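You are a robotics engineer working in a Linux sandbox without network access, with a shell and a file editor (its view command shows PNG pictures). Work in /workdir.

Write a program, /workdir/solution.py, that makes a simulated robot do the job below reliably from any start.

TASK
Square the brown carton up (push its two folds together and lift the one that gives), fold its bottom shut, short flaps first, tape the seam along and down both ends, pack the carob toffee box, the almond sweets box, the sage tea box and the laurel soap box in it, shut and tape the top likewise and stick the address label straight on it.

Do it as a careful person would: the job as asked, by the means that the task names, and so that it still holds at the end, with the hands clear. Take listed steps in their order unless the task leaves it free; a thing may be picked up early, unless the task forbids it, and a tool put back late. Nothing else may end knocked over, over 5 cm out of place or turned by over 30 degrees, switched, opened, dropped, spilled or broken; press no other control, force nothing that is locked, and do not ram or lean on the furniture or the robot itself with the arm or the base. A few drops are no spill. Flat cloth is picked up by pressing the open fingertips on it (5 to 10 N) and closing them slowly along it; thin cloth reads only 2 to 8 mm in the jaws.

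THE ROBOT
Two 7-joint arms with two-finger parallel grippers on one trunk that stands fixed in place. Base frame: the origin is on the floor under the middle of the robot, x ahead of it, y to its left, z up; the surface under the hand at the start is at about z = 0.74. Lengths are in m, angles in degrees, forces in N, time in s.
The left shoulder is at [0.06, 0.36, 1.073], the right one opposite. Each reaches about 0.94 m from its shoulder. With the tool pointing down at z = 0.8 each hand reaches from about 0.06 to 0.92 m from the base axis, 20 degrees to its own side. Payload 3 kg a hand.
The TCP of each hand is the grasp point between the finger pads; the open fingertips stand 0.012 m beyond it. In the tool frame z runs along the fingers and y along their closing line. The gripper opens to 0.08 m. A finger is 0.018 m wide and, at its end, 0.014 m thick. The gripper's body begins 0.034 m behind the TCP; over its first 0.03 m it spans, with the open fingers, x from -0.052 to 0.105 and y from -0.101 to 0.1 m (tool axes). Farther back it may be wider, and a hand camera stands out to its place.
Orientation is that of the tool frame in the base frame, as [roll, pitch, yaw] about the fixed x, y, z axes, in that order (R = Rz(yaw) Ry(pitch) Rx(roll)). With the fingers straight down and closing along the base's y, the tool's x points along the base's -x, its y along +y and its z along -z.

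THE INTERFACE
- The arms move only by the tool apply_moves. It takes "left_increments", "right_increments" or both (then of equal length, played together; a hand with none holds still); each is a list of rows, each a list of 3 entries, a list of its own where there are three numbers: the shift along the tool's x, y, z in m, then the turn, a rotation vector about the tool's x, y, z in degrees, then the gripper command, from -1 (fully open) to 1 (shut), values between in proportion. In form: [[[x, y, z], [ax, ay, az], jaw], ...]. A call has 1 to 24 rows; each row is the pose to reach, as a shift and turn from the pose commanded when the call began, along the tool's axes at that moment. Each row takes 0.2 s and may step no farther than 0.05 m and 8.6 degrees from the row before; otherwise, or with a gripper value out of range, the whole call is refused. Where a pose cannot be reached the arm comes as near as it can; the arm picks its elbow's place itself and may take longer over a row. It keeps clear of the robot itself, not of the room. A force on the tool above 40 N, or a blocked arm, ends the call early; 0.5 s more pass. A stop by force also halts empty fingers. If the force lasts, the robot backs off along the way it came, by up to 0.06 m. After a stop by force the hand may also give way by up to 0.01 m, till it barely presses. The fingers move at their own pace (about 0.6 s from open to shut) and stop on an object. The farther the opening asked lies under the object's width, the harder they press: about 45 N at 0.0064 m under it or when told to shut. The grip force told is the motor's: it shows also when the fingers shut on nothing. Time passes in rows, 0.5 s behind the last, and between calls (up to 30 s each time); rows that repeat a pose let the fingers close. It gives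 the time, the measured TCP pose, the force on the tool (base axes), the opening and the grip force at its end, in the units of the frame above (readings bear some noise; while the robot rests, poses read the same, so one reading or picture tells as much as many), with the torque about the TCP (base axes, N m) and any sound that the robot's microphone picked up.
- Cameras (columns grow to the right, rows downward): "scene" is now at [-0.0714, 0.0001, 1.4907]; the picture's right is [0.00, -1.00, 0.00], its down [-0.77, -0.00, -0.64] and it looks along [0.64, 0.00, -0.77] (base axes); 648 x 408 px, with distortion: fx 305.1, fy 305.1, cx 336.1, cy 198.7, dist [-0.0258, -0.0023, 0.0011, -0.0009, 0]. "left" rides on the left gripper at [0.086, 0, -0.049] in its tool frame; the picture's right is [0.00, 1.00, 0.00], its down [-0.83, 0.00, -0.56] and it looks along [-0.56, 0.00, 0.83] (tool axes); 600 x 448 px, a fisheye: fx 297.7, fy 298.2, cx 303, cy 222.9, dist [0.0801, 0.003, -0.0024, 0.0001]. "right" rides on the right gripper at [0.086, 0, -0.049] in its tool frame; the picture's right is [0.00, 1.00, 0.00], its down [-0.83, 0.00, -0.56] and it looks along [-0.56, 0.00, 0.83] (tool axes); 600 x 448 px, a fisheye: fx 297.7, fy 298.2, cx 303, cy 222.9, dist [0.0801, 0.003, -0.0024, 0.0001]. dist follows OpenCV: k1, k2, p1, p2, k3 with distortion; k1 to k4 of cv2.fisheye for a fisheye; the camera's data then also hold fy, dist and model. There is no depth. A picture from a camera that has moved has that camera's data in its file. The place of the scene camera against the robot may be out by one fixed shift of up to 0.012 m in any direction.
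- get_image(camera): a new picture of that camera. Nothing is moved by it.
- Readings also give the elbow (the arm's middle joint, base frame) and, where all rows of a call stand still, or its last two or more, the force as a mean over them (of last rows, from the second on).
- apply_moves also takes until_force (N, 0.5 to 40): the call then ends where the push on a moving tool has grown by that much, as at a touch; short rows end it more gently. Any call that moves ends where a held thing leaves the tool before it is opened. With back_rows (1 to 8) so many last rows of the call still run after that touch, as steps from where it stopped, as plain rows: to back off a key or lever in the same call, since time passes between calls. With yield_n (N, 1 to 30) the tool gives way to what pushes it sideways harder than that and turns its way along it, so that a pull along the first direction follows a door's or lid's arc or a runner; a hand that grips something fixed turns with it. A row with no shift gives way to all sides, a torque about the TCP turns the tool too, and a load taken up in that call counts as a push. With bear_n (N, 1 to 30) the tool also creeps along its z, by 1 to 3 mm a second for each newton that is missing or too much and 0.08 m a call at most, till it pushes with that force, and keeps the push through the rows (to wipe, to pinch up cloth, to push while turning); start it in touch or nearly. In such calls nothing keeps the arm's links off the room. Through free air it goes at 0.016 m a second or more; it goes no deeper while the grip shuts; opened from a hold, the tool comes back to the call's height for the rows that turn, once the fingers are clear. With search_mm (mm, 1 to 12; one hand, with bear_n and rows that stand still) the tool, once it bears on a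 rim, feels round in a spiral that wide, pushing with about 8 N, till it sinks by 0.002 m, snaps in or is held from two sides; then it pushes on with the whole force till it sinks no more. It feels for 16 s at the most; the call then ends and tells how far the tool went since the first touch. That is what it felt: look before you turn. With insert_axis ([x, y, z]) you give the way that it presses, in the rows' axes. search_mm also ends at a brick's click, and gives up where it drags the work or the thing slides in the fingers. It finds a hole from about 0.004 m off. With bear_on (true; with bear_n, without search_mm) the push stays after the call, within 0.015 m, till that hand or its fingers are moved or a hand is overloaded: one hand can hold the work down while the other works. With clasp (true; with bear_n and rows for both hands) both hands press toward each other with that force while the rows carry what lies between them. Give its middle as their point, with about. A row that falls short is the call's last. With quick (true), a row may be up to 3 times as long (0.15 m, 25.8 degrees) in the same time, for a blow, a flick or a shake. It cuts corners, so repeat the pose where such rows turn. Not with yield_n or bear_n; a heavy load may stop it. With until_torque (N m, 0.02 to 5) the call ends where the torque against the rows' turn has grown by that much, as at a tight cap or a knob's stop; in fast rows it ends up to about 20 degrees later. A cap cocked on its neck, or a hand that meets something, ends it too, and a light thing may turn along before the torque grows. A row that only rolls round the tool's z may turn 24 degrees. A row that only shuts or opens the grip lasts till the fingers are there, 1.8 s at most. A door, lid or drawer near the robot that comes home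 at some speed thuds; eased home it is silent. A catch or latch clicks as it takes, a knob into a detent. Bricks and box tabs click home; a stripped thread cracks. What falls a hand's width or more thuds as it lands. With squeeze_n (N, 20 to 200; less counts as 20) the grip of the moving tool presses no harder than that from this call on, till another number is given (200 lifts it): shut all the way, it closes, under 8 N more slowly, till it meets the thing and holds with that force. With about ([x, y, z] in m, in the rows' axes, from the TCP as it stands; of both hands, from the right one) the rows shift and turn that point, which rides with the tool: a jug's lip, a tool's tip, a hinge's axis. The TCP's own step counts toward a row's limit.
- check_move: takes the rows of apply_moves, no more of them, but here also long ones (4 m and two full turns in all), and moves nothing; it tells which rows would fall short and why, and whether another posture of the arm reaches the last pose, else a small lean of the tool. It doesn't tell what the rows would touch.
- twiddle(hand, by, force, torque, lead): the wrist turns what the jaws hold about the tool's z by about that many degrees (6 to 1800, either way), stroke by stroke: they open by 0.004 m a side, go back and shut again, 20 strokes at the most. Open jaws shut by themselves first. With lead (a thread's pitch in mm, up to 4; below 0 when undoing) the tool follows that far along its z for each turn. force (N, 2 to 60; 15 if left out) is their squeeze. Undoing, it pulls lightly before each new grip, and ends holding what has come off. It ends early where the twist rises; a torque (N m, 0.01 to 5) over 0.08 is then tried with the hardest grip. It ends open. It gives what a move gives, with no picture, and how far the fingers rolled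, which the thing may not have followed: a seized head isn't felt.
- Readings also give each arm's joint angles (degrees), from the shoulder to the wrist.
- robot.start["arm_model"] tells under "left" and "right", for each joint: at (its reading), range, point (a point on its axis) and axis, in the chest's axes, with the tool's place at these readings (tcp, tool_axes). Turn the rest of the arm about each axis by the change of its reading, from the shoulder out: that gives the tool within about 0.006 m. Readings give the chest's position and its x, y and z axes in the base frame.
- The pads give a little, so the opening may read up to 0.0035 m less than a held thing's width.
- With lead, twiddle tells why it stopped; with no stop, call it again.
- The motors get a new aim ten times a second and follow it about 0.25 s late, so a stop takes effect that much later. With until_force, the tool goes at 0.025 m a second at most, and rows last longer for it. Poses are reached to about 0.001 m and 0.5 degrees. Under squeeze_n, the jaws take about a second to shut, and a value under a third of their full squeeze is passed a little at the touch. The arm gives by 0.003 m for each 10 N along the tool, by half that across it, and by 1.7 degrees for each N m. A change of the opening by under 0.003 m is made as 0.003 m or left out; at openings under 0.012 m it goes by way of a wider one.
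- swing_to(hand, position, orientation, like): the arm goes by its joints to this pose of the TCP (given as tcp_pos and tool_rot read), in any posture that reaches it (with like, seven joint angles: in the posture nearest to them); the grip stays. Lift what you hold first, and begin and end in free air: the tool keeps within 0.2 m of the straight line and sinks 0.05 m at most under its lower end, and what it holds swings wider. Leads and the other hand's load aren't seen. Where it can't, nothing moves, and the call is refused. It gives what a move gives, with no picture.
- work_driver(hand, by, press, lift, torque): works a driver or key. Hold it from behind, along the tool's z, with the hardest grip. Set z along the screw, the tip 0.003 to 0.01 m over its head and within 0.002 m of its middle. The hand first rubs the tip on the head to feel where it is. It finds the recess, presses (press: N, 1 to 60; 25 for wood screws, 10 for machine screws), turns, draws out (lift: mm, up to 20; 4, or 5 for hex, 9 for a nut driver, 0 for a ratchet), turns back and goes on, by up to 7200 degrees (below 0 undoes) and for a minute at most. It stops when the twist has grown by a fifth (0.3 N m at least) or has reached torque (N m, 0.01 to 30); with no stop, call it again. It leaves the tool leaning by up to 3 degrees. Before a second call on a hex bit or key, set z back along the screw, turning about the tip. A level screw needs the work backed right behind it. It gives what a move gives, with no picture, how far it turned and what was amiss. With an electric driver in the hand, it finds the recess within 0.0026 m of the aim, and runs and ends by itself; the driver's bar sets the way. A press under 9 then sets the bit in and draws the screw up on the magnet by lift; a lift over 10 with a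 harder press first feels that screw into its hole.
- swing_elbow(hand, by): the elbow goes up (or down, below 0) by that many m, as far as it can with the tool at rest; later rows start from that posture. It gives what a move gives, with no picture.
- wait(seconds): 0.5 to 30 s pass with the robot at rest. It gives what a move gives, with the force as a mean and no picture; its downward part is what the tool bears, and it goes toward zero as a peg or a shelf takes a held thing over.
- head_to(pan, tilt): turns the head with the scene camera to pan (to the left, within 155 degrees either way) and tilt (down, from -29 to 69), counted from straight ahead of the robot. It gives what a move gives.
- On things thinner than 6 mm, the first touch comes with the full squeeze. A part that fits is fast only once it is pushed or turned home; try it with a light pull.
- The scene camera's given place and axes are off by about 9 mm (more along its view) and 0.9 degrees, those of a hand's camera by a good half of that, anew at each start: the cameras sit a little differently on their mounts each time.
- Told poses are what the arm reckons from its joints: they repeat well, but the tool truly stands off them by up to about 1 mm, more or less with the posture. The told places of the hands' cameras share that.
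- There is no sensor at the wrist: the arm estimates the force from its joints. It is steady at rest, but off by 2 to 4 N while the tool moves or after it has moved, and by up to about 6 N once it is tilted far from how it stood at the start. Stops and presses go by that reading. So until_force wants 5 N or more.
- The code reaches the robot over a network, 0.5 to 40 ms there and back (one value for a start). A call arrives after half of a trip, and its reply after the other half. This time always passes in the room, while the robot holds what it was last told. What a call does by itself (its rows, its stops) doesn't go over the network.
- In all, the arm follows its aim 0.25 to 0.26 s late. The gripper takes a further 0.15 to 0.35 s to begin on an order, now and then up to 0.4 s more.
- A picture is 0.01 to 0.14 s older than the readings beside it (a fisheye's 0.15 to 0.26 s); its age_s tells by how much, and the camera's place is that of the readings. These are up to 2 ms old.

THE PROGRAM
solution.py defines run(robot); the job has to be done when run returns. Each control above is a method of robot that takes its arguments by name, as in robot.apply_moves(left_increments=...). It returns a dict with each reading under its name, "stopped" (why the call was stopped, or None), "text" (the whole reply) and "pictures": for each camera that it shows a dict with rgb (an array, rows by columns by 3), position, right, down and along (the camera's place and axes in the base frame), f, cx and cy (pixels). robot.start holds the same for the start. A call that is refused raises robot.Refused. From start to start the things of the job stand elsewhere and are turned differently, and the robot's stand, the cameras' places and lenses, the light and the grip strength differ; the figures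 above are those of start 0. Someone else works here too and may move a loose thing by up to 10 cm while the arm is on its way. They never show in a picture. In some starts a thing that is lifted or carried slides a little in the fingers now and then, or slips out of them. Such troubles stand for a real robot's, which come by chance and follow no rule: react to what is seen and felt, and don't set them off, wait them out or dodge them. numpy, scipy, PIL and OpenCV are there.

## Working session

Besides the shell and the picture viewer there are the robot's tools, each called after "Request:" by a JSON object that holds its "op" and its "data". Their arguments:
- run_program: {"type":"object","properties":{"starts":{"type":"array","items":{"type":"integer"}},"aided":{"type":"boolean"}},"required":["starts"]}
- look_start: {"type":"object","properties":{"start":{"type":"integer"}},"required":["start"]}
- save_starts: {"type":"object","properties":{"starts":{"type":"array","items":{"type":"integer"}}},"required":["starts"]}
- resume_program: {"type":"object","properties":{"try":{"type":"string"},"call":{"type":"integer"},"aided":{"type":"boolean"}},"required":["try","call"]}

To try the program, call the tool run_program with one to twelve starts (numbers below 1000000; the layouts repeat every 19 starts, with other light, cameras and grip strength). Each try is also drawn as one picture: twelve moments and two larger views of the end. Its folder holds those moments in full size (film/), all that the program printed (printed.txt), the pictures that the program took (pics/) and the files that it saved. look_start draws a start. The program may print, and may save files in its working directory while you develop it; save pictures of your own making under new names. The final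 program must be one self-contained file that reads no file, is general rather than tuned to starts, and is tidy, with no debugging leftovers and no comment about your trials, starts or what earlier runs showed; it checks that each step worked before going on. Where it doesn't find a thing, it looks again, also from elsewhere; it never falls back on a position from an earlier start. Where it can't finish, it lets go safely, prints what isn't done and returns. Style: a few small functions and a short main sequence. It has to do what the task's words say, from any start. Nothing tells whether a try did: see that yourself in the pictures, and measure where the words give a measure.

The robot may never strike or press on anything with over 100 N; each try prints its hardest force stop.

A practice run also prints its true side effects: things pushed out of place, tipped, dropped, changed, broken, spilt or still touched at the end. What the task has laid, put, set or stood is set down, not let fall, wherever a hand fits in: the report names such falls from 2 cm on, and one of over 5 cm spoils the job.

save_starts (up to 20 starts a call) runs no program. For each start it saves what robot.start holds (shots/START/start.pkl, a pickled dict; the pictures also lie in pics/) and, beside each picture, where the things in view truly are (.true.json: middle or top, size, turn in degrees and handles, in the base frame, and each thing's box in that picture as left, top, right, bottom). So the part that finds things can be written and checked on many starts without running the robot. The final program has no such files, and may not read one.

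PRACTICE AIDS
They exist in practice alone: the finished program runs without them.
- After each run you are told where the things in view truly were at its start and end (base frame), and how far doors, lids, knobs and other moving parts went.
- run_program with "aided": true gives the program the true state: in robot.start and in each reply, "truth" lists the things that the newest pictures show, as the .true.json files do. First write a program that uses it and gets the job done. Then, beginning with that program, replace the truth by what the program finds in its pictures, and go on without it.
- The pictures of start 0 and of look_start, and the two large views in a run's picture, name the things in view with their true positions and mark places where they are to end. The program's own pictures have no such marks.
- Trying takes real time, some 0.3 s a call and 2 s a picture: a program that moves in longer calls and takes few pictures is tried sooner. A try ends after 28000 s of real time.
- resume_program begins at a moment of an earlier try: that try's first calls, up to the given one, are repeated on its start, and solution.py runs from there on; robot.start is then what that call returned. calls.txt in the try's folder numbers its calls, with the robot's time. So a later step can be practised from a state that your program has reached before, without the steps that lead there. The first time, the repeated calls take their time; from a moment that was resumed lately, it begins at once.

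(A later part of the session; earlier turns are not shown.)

```bash
cd /workdir && cat src/scene.py src/sight.py
```

```text
HOME = both(lambda hand: way(hand, FAST, pose([0.48, -SIDE[hand] * 0.46, 1.16], aim(-Z, -X))))
AHEAD = (-5, 52)
SPREAD = [0.03, 0.03, 8, 10, 15, 15, 15, 15]


def alike(T, other):
    """Of a level pose and the same turned half round, the one that is more like another."""
    return T if T[:3, 0] @ other[:3, 0] > 0 else T @ level(0, 0, 0, 180)


class Scene:
    """What the cameras have shown of the table and the things on it."""

    def __init__(self, arms):
        self.arms, self.places, self.homes, self.gaze = arms, {}, {}, None
        self.mounts = {camera: np.eye(4) for camera in CAMERAS}
        self.table = self.bench = self.lean = self.needed = self.carton = self.states = self.shape = self.angles = None
        self.held = self.holder = self.grip = None

    def view(self, camera, gaze=AHEAD):
        robot = self.arms.robot
        if camera == "scene" and gaze != self.gaze:
            robot.head_to(pan=gaze[0], tilt=gaze[1])
            robot.wait(seconds=0.5)
            self.gaze = gaze
        return View(robot.get_image(camera=camera)["pictures"][camera], camera, self.mounts[camera])

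    def views_around(self):
        """Views of the table, each from somewhere else."""
        yield self.view("scene")
        self.arms.ready(HOME)
        for gaze in (AHEAD, (20, 50), (-30, 50), (-5, 65)):
            yield self.view("scene", gaze)
        for hand, x, y in (("left", 0.42, 0.15), ("left", 0.62, 0.2), ("right", 0.45, -0.2), ("right", 0.45, -0.5), ("right", 0.5, -0.75)):
            steps = way(hand, FAST, pose([x, y, 1.1], aim(-Z, -X)))
            if self.arms.plan(steps)[0] > 0:
                self.arms.ready(steps)
                yield self.view(hand)

    def seek(self, name, finder, *views):
        for view in chain(views, self.views_around()):
            found = finder(view)
            if found is not None:
                return found
        raise Failed(f"the {name} is nowhere to be seen")

    def note(self, name, T):
        self.places[name] = alike(T, self.places.get(name, T)) if name in BOXES else T
        self.arms.blocks[name] = blocks_of(name, T)

    def find(self, name, *views):
        self.note(name, self.seek(name, FINDERS[name], *views))

    def survey(self):
        self.arms.ready(HOME)
        view = self.view("scene")
        self.table = self.seek("table", find_table, view)
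        leaflet = find_leaflet(view, self.table)
        if leaflet is not None:
            self.note("leaflet", leaflet)
        for name in FINDERS:
            self.find(name, view)
        self.expect(self.seek("carton", lambda view: find_flat([view]), view), (lying, [2]))

    def calibrate(self):
        """Each hand looks at the boxes from four sides."""
        middle, views = np.mean([self.places[name][:3, 3] for name in BOXES], 0), [self.view("scene")]
        for hand in HANDS:
            inward = bearing(self.arms.links[hand].points[1] - middle)
            for roll, height in ((45, 1.06), (-15, 0.94), (-75, 1.06), (-135, 0.94), (-45, 1.0)):
                steps = way(hand, FAST, pose([*middle[:2], height], aim(-Z, turn(Z, inward - SIDE[hand] * roll)[:, 0])))
                if self.arms.plan(steps)[0] > 0:
                    self.arms.ready(steps)
                    views.append(self.view(hand))
            self.arms.ready(HOME)
        self.mounts = camera_mounts(views, self.places)

    def expect(self, F, *states):
        """Takes note of where the carton is and of the states (shape and angles) that it may be in, the likeliest first."""
        self.carton, self.states, (self.shape, self.angles) = at_level(F, TABLE), states, states[0]
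        self.arms.blocks["carton"] = [block_around(F, shape(*F[:2, 3], bearing(F[:, 0]), *angles)) for shape, angles in states]

    def best_fit(self, views, places):
        fits = [(shape, *fit_carton(views, shape, np.r_[place, angles], SPREAD[:3 + len(angles)]), 0.04 * (k > 0))
                for place in places for k, (shape, angles) in enumerate(self.states)]
        return max(fits, key=lambda found: found[2] - found[3])[:3]

    def carton_view(self, camera):
        """A view without the bits of outline that belong to other things or to the table's edge."""
        view = self.view(camera)
        others = np.array([placed(place, (2 * CORNERS - 1) * half) for place, half in blocks_without(self.arms, "carton")])
        on_table = np.array([inside(self.table, point) > 0.02 for point in view.at_height(view.card, TABLE)], bool)
        view.card = view.card[on_table & (silhouette_misses(others, view.pose, view.card) > 4)]
        return view

    def look(self):
        """Measures the carton with all cameras; it, or a box, may have been moved."""
        place = np.r_[self.carton[:2, 3], bearing(self.carton[:, 0])]
        for _ in range(2):
            views = [self.carton_view(camera) for camera in CAMERAS if (camera, self.held) != ("right", "tape gun")]
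            for name in set(BOXES) & set(self.arms.blocks):
                B = find_box(views[-1], name)
                if B is not None and not close(B, self.places[name], 0.025, 360):
                    self.note(name, B)
            shape, values, share = self.best_fit(views, [place])
            if share < 0.6:
                middle = np.median(views[-1].at_height(views[-1].card, TABLE + 0.06), 0)[:2] if len(views[-1].card) else place[:2]
                places = [place + [x, y, 0] for x in (-0.07, 0, 0.07) for y in (-0.07, 0, 0.07)] + [[*middle, place[2] + yaw] for yaw in range(-75, 90, 25)]
                rough = self.best_fit(views[-1:], places)[1]
                shape, values, share = self.best_fit(views, [rough[:3]])
            if share >= 0.6:
                return self.expect(level(*values[:2], TABLE, values[2]), (shape, values[3:]))
            self.arms.withdraw()
        raise Failed("the carton does not look as it should")

    def hold(self, name=None, hand=None, grip=None):
        """Takes note of what a hand holds and of how it holds that, or of the hands' being empty."""
        self.held, self.holder, self.grip = name, hand, grip
        self.arms.blocks.pop(name, None)
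        self.arms.links["right"].load, self.arms.top_pace = (ARMED_BALLS, EASY) if name == "tape gun" else (HAND_BALLS, FAST)

    def look_at_grip(self):
        if self.held == "tape gun":
            check(np.allclose(handle_distances(self.view("right")), self.grip, 0.05, 0.0045), "the tape gun has slid in the hand")
        elif self.held == "address label":
            grip = find_label_grip(self.view("right"), self.arms.at("left"), self.grip)
            if grip is not None:
                self.grip = grip
                return
            L = find_label(self.view("scene"))
            if L is not None and close(L, self.places["label"], 0.04, 20):
                self.hold()
                raise Failed("the label has stayed on its feeder")

    def approach(self, courses, touched, look):
        """Takes the hands to the start of a course and looks from there; tells which course it is."""
        for tries in range(4):
            if tries > 1:
                self.arms.withdraw(tries - 2)
            chosen = self.arms.ready(*courses(), touched=touched)
            look(starts(courses()[chosen]))
            if self.arms.poised(courses()[chosen], touched):
                return chosen
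        raise Failed(f"the hands do not get to the {touched[0]}")

    def at_carton(self, courses):
        chosen = self.approach(courses, ["carton"], lambda hands: (self.look_at_grip(), self.look()))
        return courses()[chosen]

    def at_thing(self, name, courses, *touched):
        return self.approach(courses, [name, "carton", *touched], lambda hands: self.find(name, *map(self.view, hands)))


BOXES = {"carob toffee box": (0.08, 0.05, 0.032), "almond sweets box": (0.08, 0.052, 0.036),
         "sage tea box": (0.07, 0.048, 0.04), "laurel soap box": (0.075, 0.05, 0.03)}
LABEL_HEIGHT, GUN_HEIGHT = 0.815, 0.769
GRID = np.stack(np.meshgrid(np.arange(0.1, 1.2, 0.005), np.arange(-1.0, 0.8, 0.005), [TABLE], indexing="ij"), -1)[:, :, 0]


def white_patches(view, z, length, width, slack):
    """Poses of the white patches of about a size, the best match first."""
    white = (view.light > 0.2) & (view.mask("table") == 0)
    found = [(max(abs(a / length - 1), abs(b / width - 1)), T) for T, a, b in view.blobs(white.astype(np.uint8), z)]
    return [T for off, T in sorted(found, key=lambda patch: patch[0]) if off < slack]


def find_box(view, name, slack=0.16, floor=TABLE):
    """The middle of a box's top, known by the white oval on it and the colour around that."""
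    length, width, height = BOXES[name]
    ring = [[r * length * np.cos(a), r * width * np.sin(a), 0] for r in (0.48, 0.55, 0.62, 0.7) for a in np.arange(0, 6.28, 0.2)]
    for T in white_patches(view, floor + height, 0.89 * length, 0.76 * width, slack):
        votes = {other: view.sample(view.mask(other), placed(T, ring)).sum() for other in BOXES}
        if max(votes, key=votes.get) == name and votes[name] > 6:
            return T


def find_label(view, slack=0.12):
    """The middle of the label on its feeder, x toward the feeder's back."""
    for T in white_patches(view, LABEL_HEIGHT, 0.132, 0.088, slack):
        behind, before = (np.median(view.sample(view.light, placed(T, [[s * 0.068, y, 0] for y in (-0.02, 0, 0.02)]))) for s in (1, -1))
        if min(behind, before) < -0.3:
            return T if T[0, 0] > 0 else T @ level(0, 0, 0, 180)


def match_label(view, near):
    """The pose near another at which the label's rim shows best, white within and darker without."""
    def rim(out):
        return ([[x, g * (0.038 + out), 0] for x in np.linspace(-0.03, 0.05, 9) for g in (1, -1)]
                + [[0.057 + out, y, 0] for y in np.linspace(-0.03, 0.03, 9)])

    shifts = np.arange(-0.021, 0.022, 0.003)
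    tries = [near @ level(x, y, 0, yaw) for x in shifts for y in shifts for yaw in range(-24, 25, 2)]
    inner, outer = (view.sample(view.light, np.array([placed(T, rim(out)) for T in tries])) for out in (-0.002, 0.002))
    shown = np.clip((inner - outer) / 0.3, 0, 1).mean(1)
    best = [T for T, share in zip(tries, shown) if share > max(0.6, shown.max() - 0.03)]
    return reduce(lambda mean, k: blend(mean, best[k], 1 / (k + 1)), range(len(best)), near) if best else None


def find_label_grip(view, tool, grip):
    """The turn and shift of the hand with which the label in it hangs true; it may have slid."""
    usual = tool @ np.linalg.inv(grip)
    hanging = level(*usual[:3, 3], bearing(usual[:, 2])) @ pose([0.034, 0, -0.048], turn(Y, 57))
    found = match_label(view, hanging)
    if found is not None:
        off = np.linalg.inv(hanging) @ found
        return np.linalg.inv(usual) @ hanging @ np.linalg.inv(level(0, off[1, 3], 0, bearing(off[:, 0]))) @ np.linalg.inv(hanging) @ tool


def find_fallen_gun(view):
    """The tape gun upturned or on its edge, known by the end of its red handle and by where its grey plate and its roll show."""
    def shows(G, points, *hues):
        return view.sample(view.mask(*hues), placed(G, points)).mean()

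    plate = [[x, -0.012, -0.029] for x in np.linspace(-0.01, 0.07, 9)]
    roll, hub = ([[0.037, 0.009, 0] + radius * turn(Z, a)[:, 0] for a in range(40, 141, 10)] for radius in (0.044, 0.026))
    lines = [at_level(handle, GUN_HEIGHT) @ level(0, 0, 0, yaw) @ pose((0.149 - 0.433 * a) * X)
             for handle, a, b in view.blobs(view.mask("red"), GUN_HEIGHT + 0.008) if max(0.06, 1.9 * b) < a < 0.165 for yaw in (0, 180)]
    for G in [F @ pose(-0.017 * Y, turn(X, 180)) for F in lines]:
        if shows(G, plate, "grey") > 0.6 and shows(G, np.vstack([roll, hub]) - 0.018 * Z, "orange", "red") > 0.3:
            return G
    for G in [F @ pose(0.015 * Z, turn(X, 90)) for F in lines]:
        if shows(G, roll, "orange") > 0.6:
            return G


def find_gun(view):
    """The tape gun lying on its side, known by its round red hub and its red handle."""
    red = view.mask("red")
    for hub, a, b in view.blobs(red, GUN_HEIGHT + 0.026):
        if 0.058 < b <= a < 0.082:
            points = view.at_height(view.rays(np.argwhere(cv2.erode(red, np.ones((2, 2))))[:, ::-1] - 0.5), GUN_HEIGHT + 0.005) - hub[:3, 3]
            points = points[np.abs(np.hypot(*points.T[:2]) - 0.13) < 0.06, :2]
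            if len(points) > 30:
                middle = np.median(points, 0)
                yaw = bearing(-middle) - np.degrees(np.arcsin(0.026 / np.linalg.norm(middle)))
                return level(*hub[:2, 3], GUN_HEIGHT, yaw) @ pose([-0.037, -0.009, 0])
    return find_fallen_gun(view)


def handle_distances(view):
    """How far three stretches of the held tape gun's handle are from the hand's camera, by how wide they look."""
    r, g, b = view.rgb.transpose(2, 0, 1)
    parts = cv2.connectedComponents(((r > 1.45 * np.maximum(g, b)) & (g < 1.3 * b + 4)).astype(np.uint8))[1]
    widths = np.sum(parts[40:280] == max(1, parts[200, 303]), axis=1).reshape(3, -1)
    return 0.022 * view.lens[0, 0] / (1 + np.median(widths, 1))


def find_strip(view, C):
    """True if the seam of the carton with this rim shows tape all along."""
    seam = [[s, n, 0.002] for s in np.linspace(-0.085, 0.085, 12) for n in (-0.012, -0.006, 0.006, 0.012)]
    return view.sample(view.mask("orange"), placed(C, seam)).mean() > 0.65 or None


def patches(mask, grain):
    """Outlines in the base frame of the patches of a mask over the grid, without specks up to a size in cells."""
    mask = cv2.morphologyEx(cv2.morphologyEx(mask, cv2.MORPH_CLOSE, np.ones((3, 3))), cv2.MORPH_OPEN, np.ones((grain, grain)))
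    rims = cv2.findContours(mask, cv2.RETR_EXTERNAL, cv2.CHAIN_APPROX_SIMPLE)[0]
    return [GRID[rim[:, 0, 1], rim[:, 0, 0], :2].astype(np.float32) for rim in rims]


def find_table(view):
    """The outline of the table's top."""
    green = [rim for rim in patches(view.sample(view.mask("table"), GRID), 15) if cv2.contourArea(rim) > 0.02]
    return cv2.convexHull(np.vstack(green)) if green else None


def inside(table, point):
    return cv2.pointPolygonTest(table, (float(point[0]), float(point[1])), True)


def find_leaflet(view, table):
    """The middle of the leaflet's foot: the near edge of the large pale patch that stands on the table."""
    pale = view.sample(view.mask("grey") & (view.light > -0.1), GRID)
    pale[pale > 0] = [inside(table, point) > 0.04 for point in GRID[pale > 0]]
    hulls = [cv2.convexHull(rim) for rim in patches(pale, 1)]
    hull = max(hulls, key=cv2.contourArea, default=np.zeros((1, 1, 2), np.float32))
    corners = cv2.approxPolyDP(hull, 0.012, True)[:, 0]
    ends = max(zip(corners, np.roll(corners, 1, 0)), key=lambda ends: ends[1][1] - ends[0][1])
    if ends[1][1] - ends[0][1] > 0.2:
        return level(*np.mean(ends, 0), TABLE, bearing(ends[1] - ends[0]) - 90)


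def fit_carton(views, shape, guess, spread):
    """Values of a shape that match the carton's outline, and the share of that which they explain; the scene camera may be a little out."""
    def misses(values, edges):
        solids = shape(*values[2:])
        return [silhouette_misses(solids + np.r_[values[:2], 0] * (view.camera == "scene"), view.pose, rays) for view, rays in zip(views, edges)]

    around = [view.card[np.hypot(*(view.at_height(view.card, TABLE + 0.05)[:, :2] - guess[:2]).T) < 0.33] for view in views]
    gates = [30 / np.linalg.norm(view.pose[:3, 3] - [*guess[:2], TABLE]) for view in views]
    guess = np.r_[0.0, 0.0, guess]
    near = [rays[miss < gate] for rays, miss, gate in zip(around, misses(guess, around), gates)]
    values = fit(lambda values: np.concatenate(misses(values, near)), guess, np.r_[0.002, 0.002, spread])
    left = np.concatenate(misses(values, around))
    return values[2:], np.sum(np.abs(left) < 2) / max(len(left), 100)


def find_flat(views):
    """The middle of the flat carton's lowest wall, x toward the fold that gives; the slots between the flaps tell which that is."""
    card = np.max([view.sample(view.mask("card"), GRID + 0.01 * Z) for view in views], 0)
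    for rim in sorted((r for r in patches(card, 13) if 0.04 < cv2.contourArea(r) < 0.12), key=lambda r: abs(cv2.contourArea(r) - 0.083)):
        middle, sides, yaw = cv2.minAreaRect(rim)
        slots = [[[0.05 + x, y, 0.012] for x in np.arange(-0.008, 0.009, 0.002)] for y in (-0.1, -0.08, -0.06, 0.06, 0.08, 0.1)]
        options = []
        for yaw in yaw + 90 * (sides[0] < sides[1]) + np.array([0, 180]):
            values, share = fit_carton(views, lambda *v: lying(*v, 2), [*placed(level(*middle, 0, yaw), -0.075 * X)[:2], yaw], [0.05, 0.05, 10])
            F = level(*values[:2], TABLE, values[2])
            options.append((sum(np.ptp(view.sample(view.light, placed(F, slots)), axis=1).sum() for view in views), share, F))
        _, share, F = max(options, key=lambda option: option[0])
        if share > 0.5:
            return F


FINDERS = {"label": find_label, "tape gun": find_gun, **{name: partial(find_box, name=name) for name in BOXES}}


def camera_mounts(views, places):
    """How the cameras really sit on their mounts, from the white patches that they see from many sides."""
    names = ["label", *BOXES]
    seen = [(view, k, FINDERS[name](view, slack=0.09)) for view in views for k, name in enumerate(names)]
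    seen = [(view, k, unit(placed(np.linalg.inv(view.pose), T[:3, 3]))) for view, k, T in seen if T is not None]

    def mounts(values):
        return dict(zip(CAMERAS, map(nudge, values[:18].reshape(3, 6))))

    def misses(values):
        mount, points = mounts(values), np.column_stack([values[18:].reshape(-1, 2), [places[name][2, 3] for name in names]])
        return 1500 * np.concatenate([unit(placed(np.linalg.inv(view.told @ mount[view.camera]), points[k])) - ray for view, k, ray in seen])

    if min(sum(view.camera == camera for view, _, _ in seen) for camera in CAMERAS) < 3:
        raise Failed("the cameras see too little to be set against each other")
    spread = np.r_[np.repeat([0.004, 0.008, 0.004, 0.008, 0.01, 0.012], 3), [0.05] * 10]
    return mounts(fit(misses, np.r_[np.zeros(18), np.ravel([places[name][:2, 3] for name in names])], spread, (30, 3, 1)))
```

```bash
cd /workdir && cat src/arms.py src/camera.py; ls runs/119_start125/pics/*.png | tail -40 | xargs -n1 basename | tr '\n' ' '; echo; ls runs/119_start131/pics/*.png | tail -45 | xargs -n1 basename | tr '\n' ' '; echo; ls runs/119_start121/pics/*.png | tail -130 | xargs -n1 basename | tr '\n' ' '
```

```text
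def starts(steps):
    return {h: step[h] for step in steps[::-1] for h in HANDS if h in step}


class Arms:
    """Moves the hands through courses: lists of steps, each with base-frame poses, a pace and jaw openings."""

    def __init__(self, robot):
        self.robot = robot
        self.reading = robot.wait(seconds=0.5)
        self.aimed = {h: self.at(h) for h in HANDS}
        self.opening = {h: 0.08 for h in HANDS}
        self.links = {h: Linkage(robot.start, h) for h in HANDS}
        self.blocks = {}
        self.heard = ""
        self.top_pace = FAST
        self.last_call = time.monotonic()

    def at(self, hand):
        R = Rotation.from_euler("xyz", self.reading[hand + "_tool_rot"], degrees=True)
        return pose(self.reading[hand + "_tcp_pos"], R.as_matrix())

    def width(self, hand):
        return self.reading[hand + "_gripper_width"]

    def force(self, hand):
        return np.array(self.reading[hand + "_force"])

    def joints(self, hand):
        return np.array(self.reading[hand + "_joint angles"])

    def rows(self, hand, path):
        jaw = float(np.clip(1 - self.opening[hand] / 0.04, -1, 1))
        steps = np.linalg.inv(self.aimed[hand]) @ np.array(path)
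        return [[s[:3, 3].tolist(), Rotation.from_matrix(s[:3, :3]).as_rotvec(degrees=True).tolist(), jaw] for s in steps]

    def fill(self, steps, pace):
        """Cuts the legs between steps into rows."""
        paths = {h: [self.aimed[h]] for h in HANDS if any(h in step for step in steps)}
        for step in steps:
            gaps = [gap(paths[h][-1], step[h]) for h in paths if h in step]
            count = int(np.ceil(max(1e-3, *(max(d / pace, a / min(8, 500 * pace)) for d, a in gaps))))
            for h, path in paths.items():
                path += leg(path[-1], step.get(h, path[-1]), count)
        return {h: path[1:] for h, path in paths.items()}

    def move(self, paths, **given):
        """One call of rows; gives the reason why it did not go through, if any."""
        try:
            self.reading = self.robot.apply_moves(**{h + "_increments": self.rows(h, path) for h, path in paths.items()}, **given)
        except self.robot.Refused as refusal:
            return str(refusal)
        self.last_call = time.monotonic()
        self.heard += self.reading.get("heard") or ""
        gaps = np.array([gap(self.at(h), path[-1]) for h, path in paths.items()])
        stopped = self.reading["stopped"] or ("fell short" if (gaps > [0.018, 6]).any() else None)
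        self.aimed.update({h: self.at(h) for h in HANDS} if stopped else {h: path[-1] for h, path in paths.items()})
        return stopped

    def play(self, steps, **given):
        """Goes through a course, which has to go through."""
        for (pace, jaws, until), alike in groupby(steps, lambda step: (step["pace"], step["jaws"], step["until"])):
            self.opening.update(jaws)
            touch = dict(until_force=until) if until else {}
            paths = self.fill(list(alike), min(pace, self.top_pace))
            for first in range(0, len(next(iter(paths.values()))), 24):
                stopped = self.move({h: path[first:first + 24] for h, path in paths.items()}, **given, **touch)
                if stopped and until != PRESS:
                    raise Failed(f"a move was stopped ({stopped})")

    def settle(self):
        """Waits till the hands, which touch nothing, stand still, and counts on from where they are."""
        self.reading = self.robot.wait(seconds=0.5)
        self.aimed = {h: self.at(h) for h in HANDS}
        self.last_call = time.monotonic()

    def keep_in_touch(self):
        """The robot must not be left without a call during long planning."""
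        if time.monotonic() > self.last_call + 20:
            self.settle()

    def options(self, hand, steps, touched, anew):
        """A hand's best ways into a course."""
        link, given = self.links[hand], [step[hand] for step in steps if hand in step]
        path = [given[0] if given else self.aimed[hand]]
        for step in steps:
            path.append(step.get(hand, path[-1]))
        blocks, passed = ([b for name, some in self.blocks.items() if (name in touched) == which for b in some] for which in (False, True))
        ways, tracks, marks, costs = link.options(self.joints(hand), self.aimed[hand], path[1:], blocks, passed, given and anew)
        keep = np.argsort(costs - np.minimum(marks, 0.6))[:24]
        return dict(kinds=keep, postures=ways[keep, -4], ways=link.balls(ways[keep]), tracks=link.balls(tracks[keep]),
                    marks=marks[keep] if given else np.ones(1), costs=costs[keep])

    def plan(self, steps, touched=(), margin=0, anew=True):
        """Worth of a course (above 0 if it is safe), and how and in which order the hands get to its start."""
        self.keep_in_touch()
        left, right = (self.options(h, steps, touched, anew) for h in HANDS)
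        lw, rw = left["ways"][:, None], right["ways"][None]
        orders = [np.minimum(apart(lw[:, :, 1:], rw[:, :, :1]), apart(lw[:, :, -1:], rw[:, :, 1:])).min(-1),
                  np.minimum(apart(lw[:, :, :1], rw[:, :, 1:]), apart(lw[:, :, 1:], rw[:, :, -1:])).min(-1)]
        between = np.minimum(apart(left["tracks"][:, None], right["tracks"][None]).min(-1) + 0.01, np.max(orders, 0)) / 0.04
        marks = np.minimum(np.minimum.outer(left["marks"], right["marks"]), between) - margin
        worth = np.where(marks > 0, 3 + np.minimum(marks, 0.5) + 0.15 * marks - np.add.outer(left["costs"], right["costs"]), marks)
        i, j = np.unravel_index(worth.argmax(), worth.shape)
        entries = [(h, found["kinds"][k], found["postures"][k]) for h, found, k in zip(HANDS, (left, right), (i, j))]
        ease = [min(order[i, j], 0.02) + 0.015 * (kind > 1) + 0.01 * order[i, j] for order, (_, kind, _) in zip(orders, entries)]
        return worth[i, j], entries if ease[0] >= ease[1] else entries[::-1]

    def poised(self, steps, touched):
        """Whether the hands are about at the start of a course, in postures that can follow all of it."""
        return all(close(self.aimed[h], T, 0.02, 8) for h, T in starts(steps).items()) and self.plan(steps, touched, -0.16, False)[0] > 0

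    def ready(self, *courses, touched=()):
        """Brings the hands to the start of the best of some courses, in postures that can follow all of it; tells which that is."""
        for attempt in range(4):
            plans = [self.plan(steps, touched, -0.05 * attempt) for steps in courses]
            best = int(np.argmax([worth for worth, _ in plans]))
            first = starts(courses[best])
            self.opening.update({h: jaw for step in courses[best] for h, jaw in step["jaws"].items() if step[h] is first[h]})
            if plans[best][0] > 0 and all(self.enter(h, first[h], kind, q) for h, kind, q in plans[best][1] if h in first):
                self.settle()
                return best
            self.withdraw(attempt)
        raise Failed("the arms find no way to their next place")

    def swing(self, hand, T, posture, splits=3):
        """Takes a hand to a pose by its joints, in halves if the robot finds no way for the whole."""
        angles = Rotation.from_matrix(T[:3, :3]).as_euler("xyz", degrees=True)
        try:
            self.reading = self.robot.swing_to(hand=hand, position=T[:3, 3].tolist(), orientation=angles.tolist(), like=posture.tolist())
        except self.robot.Refused:
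            half = (self.joints(hand) + posture) / 2
            (p,), (R,) = self.links[hand].forward(half[None])[:2]
            return splits and p[2] > 1.05 and self.swing(hand, pose(p, R), half, splits - 1) and self.swing(hand, T, posture, splits - 1)
        self.aimed[hand] = self.at(hand)
        return True

    def enter(self, hand, T, kind, posture):
        """Takes a hand to a pose: straight (kind 0), overhead (1) or by a swing into a posture."""
        up, over = (self.links[hand].raised(end) for end in (self.aimed[hand], T))
        if kind > 1:
            self.play(way(hand, FAST, up))
            if not self.swing(hand, over, posture):
                return False
        self.play(way(hand, FAST, *([up, over, T] if kind == 1 else [T])))
        return True

    def glide(self, hand, pace, *poses, **given):
        """Moves a hand, which may stop short."""
        path = self.fill(way(hand, pace, *poses), min(pace, self.top_pace))[hand]
        any(self.move({hand: path[first:first + 24]}, **given) for first in range(0, len(path), 24))

    def back_off(self, holding=None):
        """Empty hands open, and hands that are low down go back and up."""
        self.opening.update({h: np.clip(self.width(h) + 0.015, 0.03, 0.08) for h in HANDS if h != holding and self.opening[h] < 0.03})
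        for h in HANDS:
            T = self.aimed[h]
            back = T @ pose(-0.03 * Z * (T[2, 2] < -0.3 and h != holding))
            self.glide(h, EASY, T, T, T, *([back, hovering(back, 0.08)] if T[2, 3] < 0.97 else []))
        self.settle()

    def can_pass(self, hand, path):
        """Whether a hand, in its present posture, can go through some poses clear of the other arm."""
        link, here, other = self.links[hand], self.aimed[hand], other_hand(hand)
        track, mark = link.follow(self.joints(hand)[None], [here] + [T for A, B in zip([here] + path, path) for T in leg(A, B, 4)], [])
        return mark[0] > -0.2 and apart(link.balls(track[0, 2:]), self.links[other].balls(self.joints(other))).min() > 0

    def withdraw(self, variant=0):
        """Both hands go up and out to their own sides; an arm that is cramped, or any in variant 1, swings into its first posture."""
        for h in sorted(HANDS, key=lambda h: -SIDE[h] * self.aimed[h][1, 3]):
            here = self.aimed[h]
            up = self.links[h].raised(here)
            side = pose([0.48 + 0.02 * variant, -SIDE[h] * (0.51 - 0.1 * variant), min(up[2, 3], 1.26) + 0.02 * variant], up[:3, :3])
            rolled = [[up, side @ level(0, 0, 0, roll)] for roll in (60, -60)]
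            paths = [up, side], [blend(here, up, 0.4), side], *rolled, [up, blend(up, side, 0.5)], [up]
            path = next((path for path in paths if self.can_pass(h, path)), None)
            if path:
                self.glide(h, FAST, *path)
            else:
                self.glide(h, EASY, at_level(here, up[2, 3]))
            if (variant == 1 or not path) and self.aimed[h][2, 3] > 1.02:
                self.swing(h, pose(side[:3, 3], aim(-Z, -X)), self.links[h].zero)


CAMERAS = (*HANDS, "scene")
HUES = [("table", 0, 0), ("grey", 0.15, 0.08), ("grey", 0.07, 0.2), ("grey", 0.2, -0.04), ("card", 0.36, -0.2), ("orange", 0.54, -0.62),
        ("red", 1.1, 0.02), ("red", 0.8, 0.03), ("carob toffee box", 0.57, -0.28), ("almond sweets box", 0.75, 0.25),
        ("laurel soap box", -0.27, 0.42), ("sage tea box", -0.1, -0.45)]


def nudge(values):
    return pose(values[:3], Rotation.from_rotvec(values[3:]).as_matrix())


class View:
    """A picture with its camera; colours are told by how they differ from the table's green."""

    def __init__(self, shot, camera, mount=np.eye(4)):
        axes = np.column_stack([shot["right"], shot["down"], shot["along"]])
        self.camera = camera
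        self.told = pose(shot["position"], Rotation.from_matrix(axes).as_matrix())
        self.pose = self.told @ mount
        self.lens = np.array([[shot["f"], 0, shot["cx"]], [0, shot.get("fy", shot["f"]), shot["cy"]], [0, 0, 1]], float)
        self.dist = np.array(shot.get("dist", [0] * 5), float)
        self.model = cv2.fisheye if shot.get("model") == "fisheye" else cv2
        self.rgb = cv2.GaussianBlur(np.asarray(shot["rgb"], np.float32), (0, 0), 0.6)
        logs = np.log(self.rgb + 8)
        hue = logs[..., ::2] - logs[..., 1:2]
        green = (hue.sum(-1) < -0.15) & (hue[..., 0] < 0.04) & (hue[..., 1] < 0.06)
        self.green = np.median(logs[green], 0) if green.any() else logs.mean((0, 1))
        self.light = (logs - self.green).min(-1)
        hue = hue - (self.green[::2] - self.green[1])
        self.kinds = np.argmin([np.hypot(hue[..., 0] - r, hue[..., 1] - b) for _, r, b in HUES], 0)
        self.card = self.outline(hue)

    def mask(self, *names):
        return np.array([name in names for name, _, _ in HUES], np.uint8)[self.kinds]

    def pixels(self, points):
        local = (np.asarray(points, float) - self.pose[:3, 3]) @ self.pose[:3, :3]
        local[..., 2] = np.maximum(local[..., 2], 0.45 * np.linalg.norm(local[..., :2], axis=-1))
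        flat = self.model.projectPoints(local.reshape(-1, 1, 3), np.zeros(3), np.zeros(3), self.lens, self.dist)[0]
        return flat.reshape(*local.shape[:-1], 2).astype(np.float32)

    def rays(self, pixels):
        """Directions of pixels in the camera's axes."""
        flat = self.model.undistortPoints(np.asarray(pixels, float).reshape(-1, 1, 2), self.lens, self.dist).reshape(-1, 2)
        rays = np.column_stack([flat, np.ones(len(flat))])
        return rays / np.linalg.norm(rays, axis=1, keepdims=True)

    def at_height(self, rays, z):
        """Where rays meet a level plane."""
        rays, eye = rays @ self.pose[:3, :3].T, self.pose[:3, 3]
        return eye + rays * ((z - eye[2]) / np.minimum(rays[:, 2:], -0.05))

    def sample(self, image, points):
        """Values of an image at points of the base frame; 0 where they are out of view."""
        px = np.atleast_3d(self.pixels(points).T).T
        return cv2.remap(image, px, None, cv2.INTER_NEAREST).reshape(np.shape(points)[:-1])

    def outline(self, hue):
        """Rays, finer than a pixel, along which the table meets card."""
        table = cv2.medianBlur(self.mask("table"), 3)
        rows, columns = np.nonzero(table > cv2.erode(table, np.ones((3, 3))))
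        soft = cv2.GaussianBlur(table.astype(np.float32), (0, 0), 2)
        normal = np.column_stack([g[rows, columns] for g in np.gradient(soft)[::-1]])
        normal /= np.linalg.norm(normal, axis=1, keepdims=True) + 1e-9
        px = (np.column_stack([columns, rows])[:, None] + np.linspace(-5, 3, 17)[:, None] * normal[:, None]).astype(np.float32)[:30000]
        others = np.exp(self.green + [[0.36, 0, -0.2], [0.15, 0, 0.08]]) - 8
        across = np.cross(*others).astype(np.float32)
        profile = cv2.remap(self.rgb @ across / (across @ (np.exp(self.green) - 8)), px, None, cv2.INTER_LINEAR)[:, 4:]
        level = profile[:, -2:].mean(1, keepdims=True)
        within = cv2.remap(hue, px[:, :4], None, cv2.INTER_LINEAR).mean(1)
        good = (np.hypot(*(within - [0.31, -0.15]).T) < 0.108) & (level[:, 0] > 0.4) & (profile[:, 0] < 0.3 * level[:, 0])
        share = np.clip(profile / np.maximum(level, 0.1), -0.2, 1.2).sum(1, keepdims=True)
        found = (px[:, -1] + normal[:30000] * (0.25 - 0.5 * share))[good]
        return self.rays(found[::1 + len(found) // 400]) if len(found) else np.zeros((0, 3))

    def blobs(self, mask, z):
        """Level pose, length and width of each whole patch of a mask, taken to lie at a height."""
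        found = []
        for rim in cv2.findContours(mask, cv2.RETR_EXTERNAL, cv2.CHAIN_APPROX_NONE)[0]:
            if len(rim) < 20 or rim.min() < 2 or (rim.max(0) > np.array(mask.shape[::-1]) - 3).any():
                continue
            m = cv2.moments(cv2.convexHull((self.at_height(self.rays(rim), z)[:, :2] * 1000).astype(np.float32)))
            if m["m00"] > 200:
                spreads, axes = np.linalg.eigh(np.array([[m["mu20"], m["mu11"]], [m["mu11"], m["mu02"]]]) / m["m00"])
                middle = np.array([m["m10"], m["m01"]]) / m["m00"] / 1000
                found.append((level(*middle, z, bearing(axes[:, 1])), *(0.004 * np.sqrt(np.abs(spreads[::-1])))))
        return found


def silhouette_misses(solids, eye, rays):
    """By how many pixels each ray passes outside a set of convex solids."""
    rays, misses = rays @ eye[:3, :3].T, []
    for corners in solids - eye[:3, 3]:
        flat = corners[:, :2] / np.maximum(-corners[:, 2:], 0.01)
        ring = corners[cv2.convexHull(flat.astype(np.float32), returnPoints=False)[:, 0]]
        normals = np.cross(ring, np.roll(ring, -1, 0))
        misses.append((rays @ (normals / np.linalg.norm(normals, axis=1, keepdims=True)).T).max(1))
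    return 300 * np.min(misses, 0)


def fit(misses, guess, spread, scales=(12, 3, 1)):
    """Values near a guess that make most misses small."""
    values = np.array(guess, float)
    for scale in scales:
        for _ in range(5):
            now = misses(values)
            slopes = np.column_stack([(misses(values + 0.01 * s) - now) / 0.01 for s in np.diag(spread)])
            weighted = slopes.T / (scale ** 2 + now ** 2) / 4
            values -= spread * np.linalg.solve(weighted @ slopes + np.eye(len(values)), weighted @ now + (values - guess) / spread)
    return values


ON_FLAPS, ON_END, ON_BOTTOM = 0.862, 0.844, 0.7875
BOTTOM_RIM, TOP_RIM = ON_FLAPS + HIGH / 2, ON_BOTTOM + HIGH / 2
CORNERS = np.array([[i, j, k] for i in (0, 1) for j in (0, 1) for k in (0, 1)])


def panels(T, square, upper=(0, 0, 0, 0), lower=0):
    """Corners of the carton's walls and flaps, about the middle of its tube; flaps count from the side -y on, leftward."""
    sides = np.array([0.2 * X, 0.15 * turn(Z, square) @ X])
    start, solids = -sides.sum(0) / 2, []
    for k, side in enumerate([*sides, *-sides]):
        along, half = unit(side), 0.0455 - 0.004 * (k % 2)
        out = np.array([along[1], -along[0], 0])
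        solids.append(start - 0.001 * along - half * Z + CORNERS @ [side + 0.002 * along, CARD * out, 2 * half * Z])
        for up, angle in ((Z, np.radians(upper[k])), (-Z, np.radians(lower))):
            way, face = up * np.cos(angle) - out * np.sin(angle), out * np.cos(angle) + up * np.sin(angle)
            solids.append(start + 0.002 * along + half * up + CORNERS @ [side - 0.004 * along, CARD * face, (FLAP + 0.0015) * way])
        start = start + side
    return np.array(solids) @ T[:3, :3].T + T[:3, 3]


def lying(x, y, yaw, square):
    """The carton's panels while it lies on a long wall, whose middle and heading are given."""
    middle = 0.075 * np.array([np.cos(np.radians(square)), 0, np.sin(np.radians(square))])
    return panels(level(x, y, TABLE + CARD, yaw) @ pose(middle, turn(X, 90)), square)


def standing(z, lower, x, y, yaw, square, *upper):
    """The carton's panels while its middle is at a height and its lower flaps are at an angle."""
    return panels(level(x, y, z, yaw), square, upper, lower)


def on_end(x, y, yaw):
    return panels(level(x, y, ON_END, yaw) @ pose([0, 0, 0], turn(Y, -90)), 90, (90,) * 4)
304_right.png 305_scene.png 313_left.png 314_right.png 315_scene.png 320_right.png 326_right.png 329_right.png 336_right.png 351_right.png 356_right.png 363_right.png 366_right.png 375_right.png 390_right.png 395_right.png 401_right.png 404_right.png 413_right.png 428_right.png 433_right.png 439_right.png 442_right.png 451_right.png 466_right.png 471_right.png 477_right.png 480_right.png 489_right.png 503_right.png 508_right.png 515_right.png 518_right.png 526_right.png 541_right.png 546_right.png 552_right.png 555_right.png 564_right.png 578_right.png 
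802_left.png 803_scene.png 807_scene.png 812_left.png 813_scene.png 817_scene.png 824_left.png 825_scene.png 829_scene.png 837_left.png 838_scene.png 842_scene.png 845_left.png 846_scene.png 850_scene.png 855_left.png 856_scene.png 860_scene.png 867_left.png 868_scene.png 872_scene.png 880_left.png 881_scene.png 885_scene.png 888_left.png 889_scene.png 893_scene.png 898_left.png 899_scene.png 903_scene.png 910_left.png 911_scene.png 915_scene.png 923_left.png 924_scene.png 928_scene.png 931_left.png 932_scene.png 936_scene.png 941_left.png 942_scene.png 946_scene.png 953_left.png 954_scene.png 958_scene.png 
458_left.png 467_left.png 468_right.png 469_scene.png 480_right.png 491_left.png 492_right.png 493_scene.png 504_right.png 513_left.png 514_right.png 515_scene.png 526_left.png 538_left.png 539_right.png 540_scene.png 552_left.png 553_right.png 554_scene.png 560_left.png 561_right.png 562_scene.png 568_left.png 569_right.png 570_scene.png 578_left.png 579_right.png 580_scene.png 584_right.png 590_right.png 593_right.png 599_right.png 600_left.png 601_scene.png 655_left.png 656_scene.png 657_scene.png 666_scene.png 667_scene.png 672_right.png 677_right.png 690_scene.png 694_scene.png 697_scene.png 700_scene.png 703_scene.png 706_scene.png 710_scene.png 713_scene.png 716_scene.png 719_scene.png 724_left.png 727_left.png 730_right.png 733_right.png 736_right.png 744_scene.png 748_scene.png 751_scene.png 754_scene.png 757_scene.png 760_scene.png 764_scene.png 767_scene.png 770_scene.png 773_scene.png 778_right.png 781_scene.png 785_scene.png 788_scene.png 791_scene.png 794_scene.png 797_right.png 804_right.png 807_scene.png 811_scene.png 814_scene.png 817_scene.png 820_scene.png 823_right.png 826_scene.png 830_scene.png 833_scene.png 836_scene.png 839_scene.png 842_right.png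 849_right.png 852_scene.png 856_scene.png 859_scene.png 862_scene.png 865_scene.png 868_right.png 871_scene.png 875_scene.png 878_scene.png 881_scene.png 884_scene.png 887_right.png 894_right.png 897_scene.png 901_scene.png 904_scene.png 907_scene.png 910_scene.png 913_left.png 916_left.png 919_right.png 922_right.png 925_right.png 933_scene.png 937_scene.png 940_scene.png 943_scene.png 946_scene.png 949_left.png 952_left.png 955_right.png 958_right.png 961_right.png 969_scene.png 973_scene.png 976_scene.png 979_scene.png 982_scene.png 985_scene.png 989_scene.png 992_scene.png 995_scene.png 998_scene.png 
```

```bash
cd /workdir && P=runs/119_start; python3 tmp/mont.py 4 0.78 ${P}125/pics/{326,329,336,366,375}_right.png ${P}121/pics/{657_scene,666_scene,672_right,677_right,690_scene,778_right,797_right}.png ${P}131/pics/{910_left,911_scene,915_scene,923_left}.png; cat src/main.py; sed -n 205,334p src/layout.py
```

```text
def run(robot):
    scene = Scene(Arms(robot))
    to_do = list(STEPS)
    try:
        while to_do:
            insist(to_do[0], scene)
            to_do.pop(0)
    except GivenUp:
        print("Not done:", ", ".join(step.__name__.replace("_", " ") for step in to_do))
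    finish(scene)

def needed_room(route, bench):
    """Balls over the part of the table that has to be free of boxes."""
    slide = [panels(at_level(F, ON_FLAPS), 90) for F in leg(route[-1], bench, 5)]
    strokes = [swept(steps) for F, G in zip(route, route[1:]) for steps in drags(F, G)]
    return low_down(np.vstack([moved(opening_zone(), at_level(route[-1], 0)), moved(closing_zone(), at_level(bench, 0)), crust(slide), *strokes, *flat_zone(route)[1:]]))


def ease(arms, hand, B):
    """By how much a place is neither too near a hand's shoulder nor too far from it."""
    return 0.205 - abs(np.hypot(*(B[:2, 3] - arms.links[hand].points[1, :2])) - 0.575)


def handy(arms, B):
    return [hand for hand in HANDS if ease(arms, hand, B) > 0]


def leeway(name, B, needed, bench):
    """How far a box stands from the room that is needed, and a hand that takes it from the open carton."""
    carton = block_around(bench, panels(at_level(bench, ON_BOTTOM), 90, (-50, 0, -50, 0), 90))
    return min(clearance(needed, blocks_of(name, B)), grip_room([carton], B))


def choose_parking(arms, table, name, hands, needed, bench):
    """A free place out of the way to which one of some hands can take a box; if there is none, one that both hands reach."""
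    others, fingers = blocks_without(arms, name), np.array([[0, 0, 0, 0.08], [0, 0.08, 0.07, 0.05], [0, -0.08, 0.07, 0.05]])
    spots = [level(x, y, TABLE + BOXES[name][2], 0) for x in np.arange(0.2, 0.8, 0.02) for y in np.arange(-0.1, 0.6, 0.02)]
    spots = [B for B in spots if inside(table, B[:2, 3]) > 0.06 and clearance(moved(fingers, B), others) > 0.01]
    spots.sort(key=lambda B: gap(B, shifted(bench, 0.4 * Y))[0] - min(0.11, inside(table, B[:2, 3])))
    aside, shared = [B for B in spots if leeway(name, B, needed, bench) > 0.03], [B for B in spots if len(handy(arms, B)) > 1]
    for some, hand in product((aside, shared), hands):
        for B in [B for B in some if ease(arms, hand, B) > 0.01][:20]:
            if arms.plan(lowering(hand, box_grips(B)[1], CARRY), [name])[0] > 0:
                return B
    raise Failed(f"there is no room for the {name}")


def grip_room(others, B):
    """How much room the hand has to take a box from above."""
    return max(float(clearance(swept(grasping("left", G, 0.078)), others)) for G in box_grips(B))


def freedom(arms, name, B):
    """Above 0 if a box at a place could be taken."""
    return min(grip_room(blocks_without(arms, name), B) - 0.008, 0.3 * max(ease(arms, hand, B) for hand in HANDS))


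def nudges(arms, name, B, push):
    """The courses of a push, for the hands whose wrists it suits."""
    courses = {hand: nudging(hand, B, BOXES[name], *push) for hand in HANDS}
    return [steps for hand, steps in courses.items() if ease(arms, hand, steps[0][hand] @ pose(-0.1 * Z)) > 0]


def choose_nudge(arms, table, name, B):
    """The push, if there is one, that frees a box that stands too near something or out of easy reach."""
    others = blocks_without(arms, name)
    body = crust([[(CORNERS[:, [0, 2, 1]] - [0.5, 0.5, 1]) * BOXES[name]]]) * [1, 1, 1, 0]

    @cache
    def gain(side, distance):
        end = B @ pose(distance * turn(Z, 90 * side)[:, 0])
        passing = min(clearance(moved(body, F), others) for F in leg(B, end, 4))
        return min(0.012, freedom(arms, name, end)) + 2 * min(0.004, passing) + min(0.07, inside(table, end[:2, 3])) - 0.05 * distance

    def worth(push):
        room = clearance(swept(nudging("right", B, BOXES[name], *push), SHUT_BALLS), others)
        return gain(*push[:2]) + 3 * min(0.008, room) + 0.1 * min(0.03, room) - 1e-4 * abs(push[3]) - 1e-3 * (push[2] % 180 > 0)

    pushes = product(range(4), (0.03, 0.055, 0.08, 0.11), range(0, 360, 30), (0, 30, -20))
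    pushes = [push for push in pushes if gain(*push[:2]) > gain(0, 0) and nudges(arms, name, B, push)]
    return first_workable(pushes, worth, lambda push: any(arms.plan(steps, ("carton", *BOXES))[0] > 0 for steps in nudges(arms, name, B, push)))


def choose_aside(arms, table, C, B, wanted):
    """Where the open carton leaves the hand room to take a box that has fallen next to it."""
    (place, half), others = arms.blocks["carton"][0], blocks_without(arms, "carton")
    body = crust([panels(pose(ON_BOTTOM * Z), 90, lower=90)])

    def worth(W):
        passing = min(room_for(body, F, others) for F in leg(C, W, 3))
        room = grip_room([(W @ np.linalg.inv(C) @ place, half)], B)
        return min(wanted, room) + 2 * min(0.005, passing) + min(0, footing(table, W, 0.2, 0.15)) - 0.05 * gap(C, W)[0]

    options = [shifted(C, r * turn(Z, a)[:, 0]) for r in (0.04, 0.07, 0.1, 0.13) for a in range(0, 360, 20)]
    return first_workable(options, worth, lambda W: reachable(arms, [both(carrying, at_level(C, TOP_RIM), at_level(W, TOP_RIM))]), "move the carton aside")


def choose_bed(arms, table, G):
    """The way, if there is one, to lay the upturned tape gun the right way up where it can be taken again."""
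    others = blocks_without(arms, "tape gun")
    body = np.vstack([moved(GUN_BALLS, on_nose(np.eye(4), rise)) for rise in range(0, 121, 20)])

    def worth(goal):
        hanging = np.array([[*T[:2, 3], 0.85, 0.05] for T in leg(G @ pose(-0.12 * X), goal @ pose(0.1 * X), 6)])
        room = min(0.08, clearance(moved(body, goal), others)) + min(0.08, clearance(hanging, others))
        borne = min(0.1, *(inside(table, point) for point in placed(goal, GUN_BALLS[:, :3])))
        return room + borne + 0.05 * ease(arms, "right", goal) - 0.02 * gap(goal, G)[0] - 2e-4 * abs(bearing(goal[:, 0]) - 65)

    goals = [level(x, y, GUN_HEIGHT, yaw) for x in np.arange(0.35, 0.76, 0.05) for y in np.arange(-0.8, -0.34, 0.05) for yaw in (-150, -120, 40, 65, 90, 120, 180)]
    goal = first_workable(goals, worth, lambda goal: all(arms.plan(steps, ["tape gun"], 0.2)[0] > 0 for steps in (righting(G, goal), taking_gun(goal))))
    return None if goal is None else partial(righting, goal=goal)


def choose_slide(arms, table, G):
    """The way, if there is one, to slide the fallen tape gun to where there is more room."""
    others = blocks_without(arms, "tape gun")

    def worth(option):
        goal = option[0]
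        passing = min(clearance(moved(GUN_BALLS, F), others) for F in leg(G, goal, 6))
        borne = min(0.1, *(inside(table, point) for point in placed(goal, GUN_BALLS[:, :3])))
        room = min(0.12, clearance(moved(GUN_BALLS, goal), others))
        return 3 * min(0.01, passing) + room + borne + 0.1 * ease(arms, "right", goal @ pose(-0.1 * X)) - 3e-4 * abs(bearing(goal[:, 0]) - 60)

    def works(option):
        return arms.plan(sliding(G, *option), ["tape gun"])[0] > 0

    upside = pose([0, 0, 0], turn(X, 180 * (G[2, 2] < 0)))
    goals = [level(x, y, GUN_HEIGHT, yaw) @ upside for x in (0.45, 0.55, 0.65) for y in (-0.75, -0.65, -0.55) for yaw in range(0, 211, 35)]
    grips = [grip for grip in SLIDING_GRIPS if works((G, grip))]
    option = first_workable(list(product(goals, grips[:2])), worth, works)
    return option and partial(sliding, goal=option[0], grip=option[1])


def choose_remedy(arms, table, G):
    """The next stroke, as a function of its pose, that helps toward taking a fallen tape gun, if there is one."""
    def able(steps, margin=0):
        return arms.plan(steps, ["tape gun"], margin)[0] > 0

    if G[2, 2] > 0.5:
```

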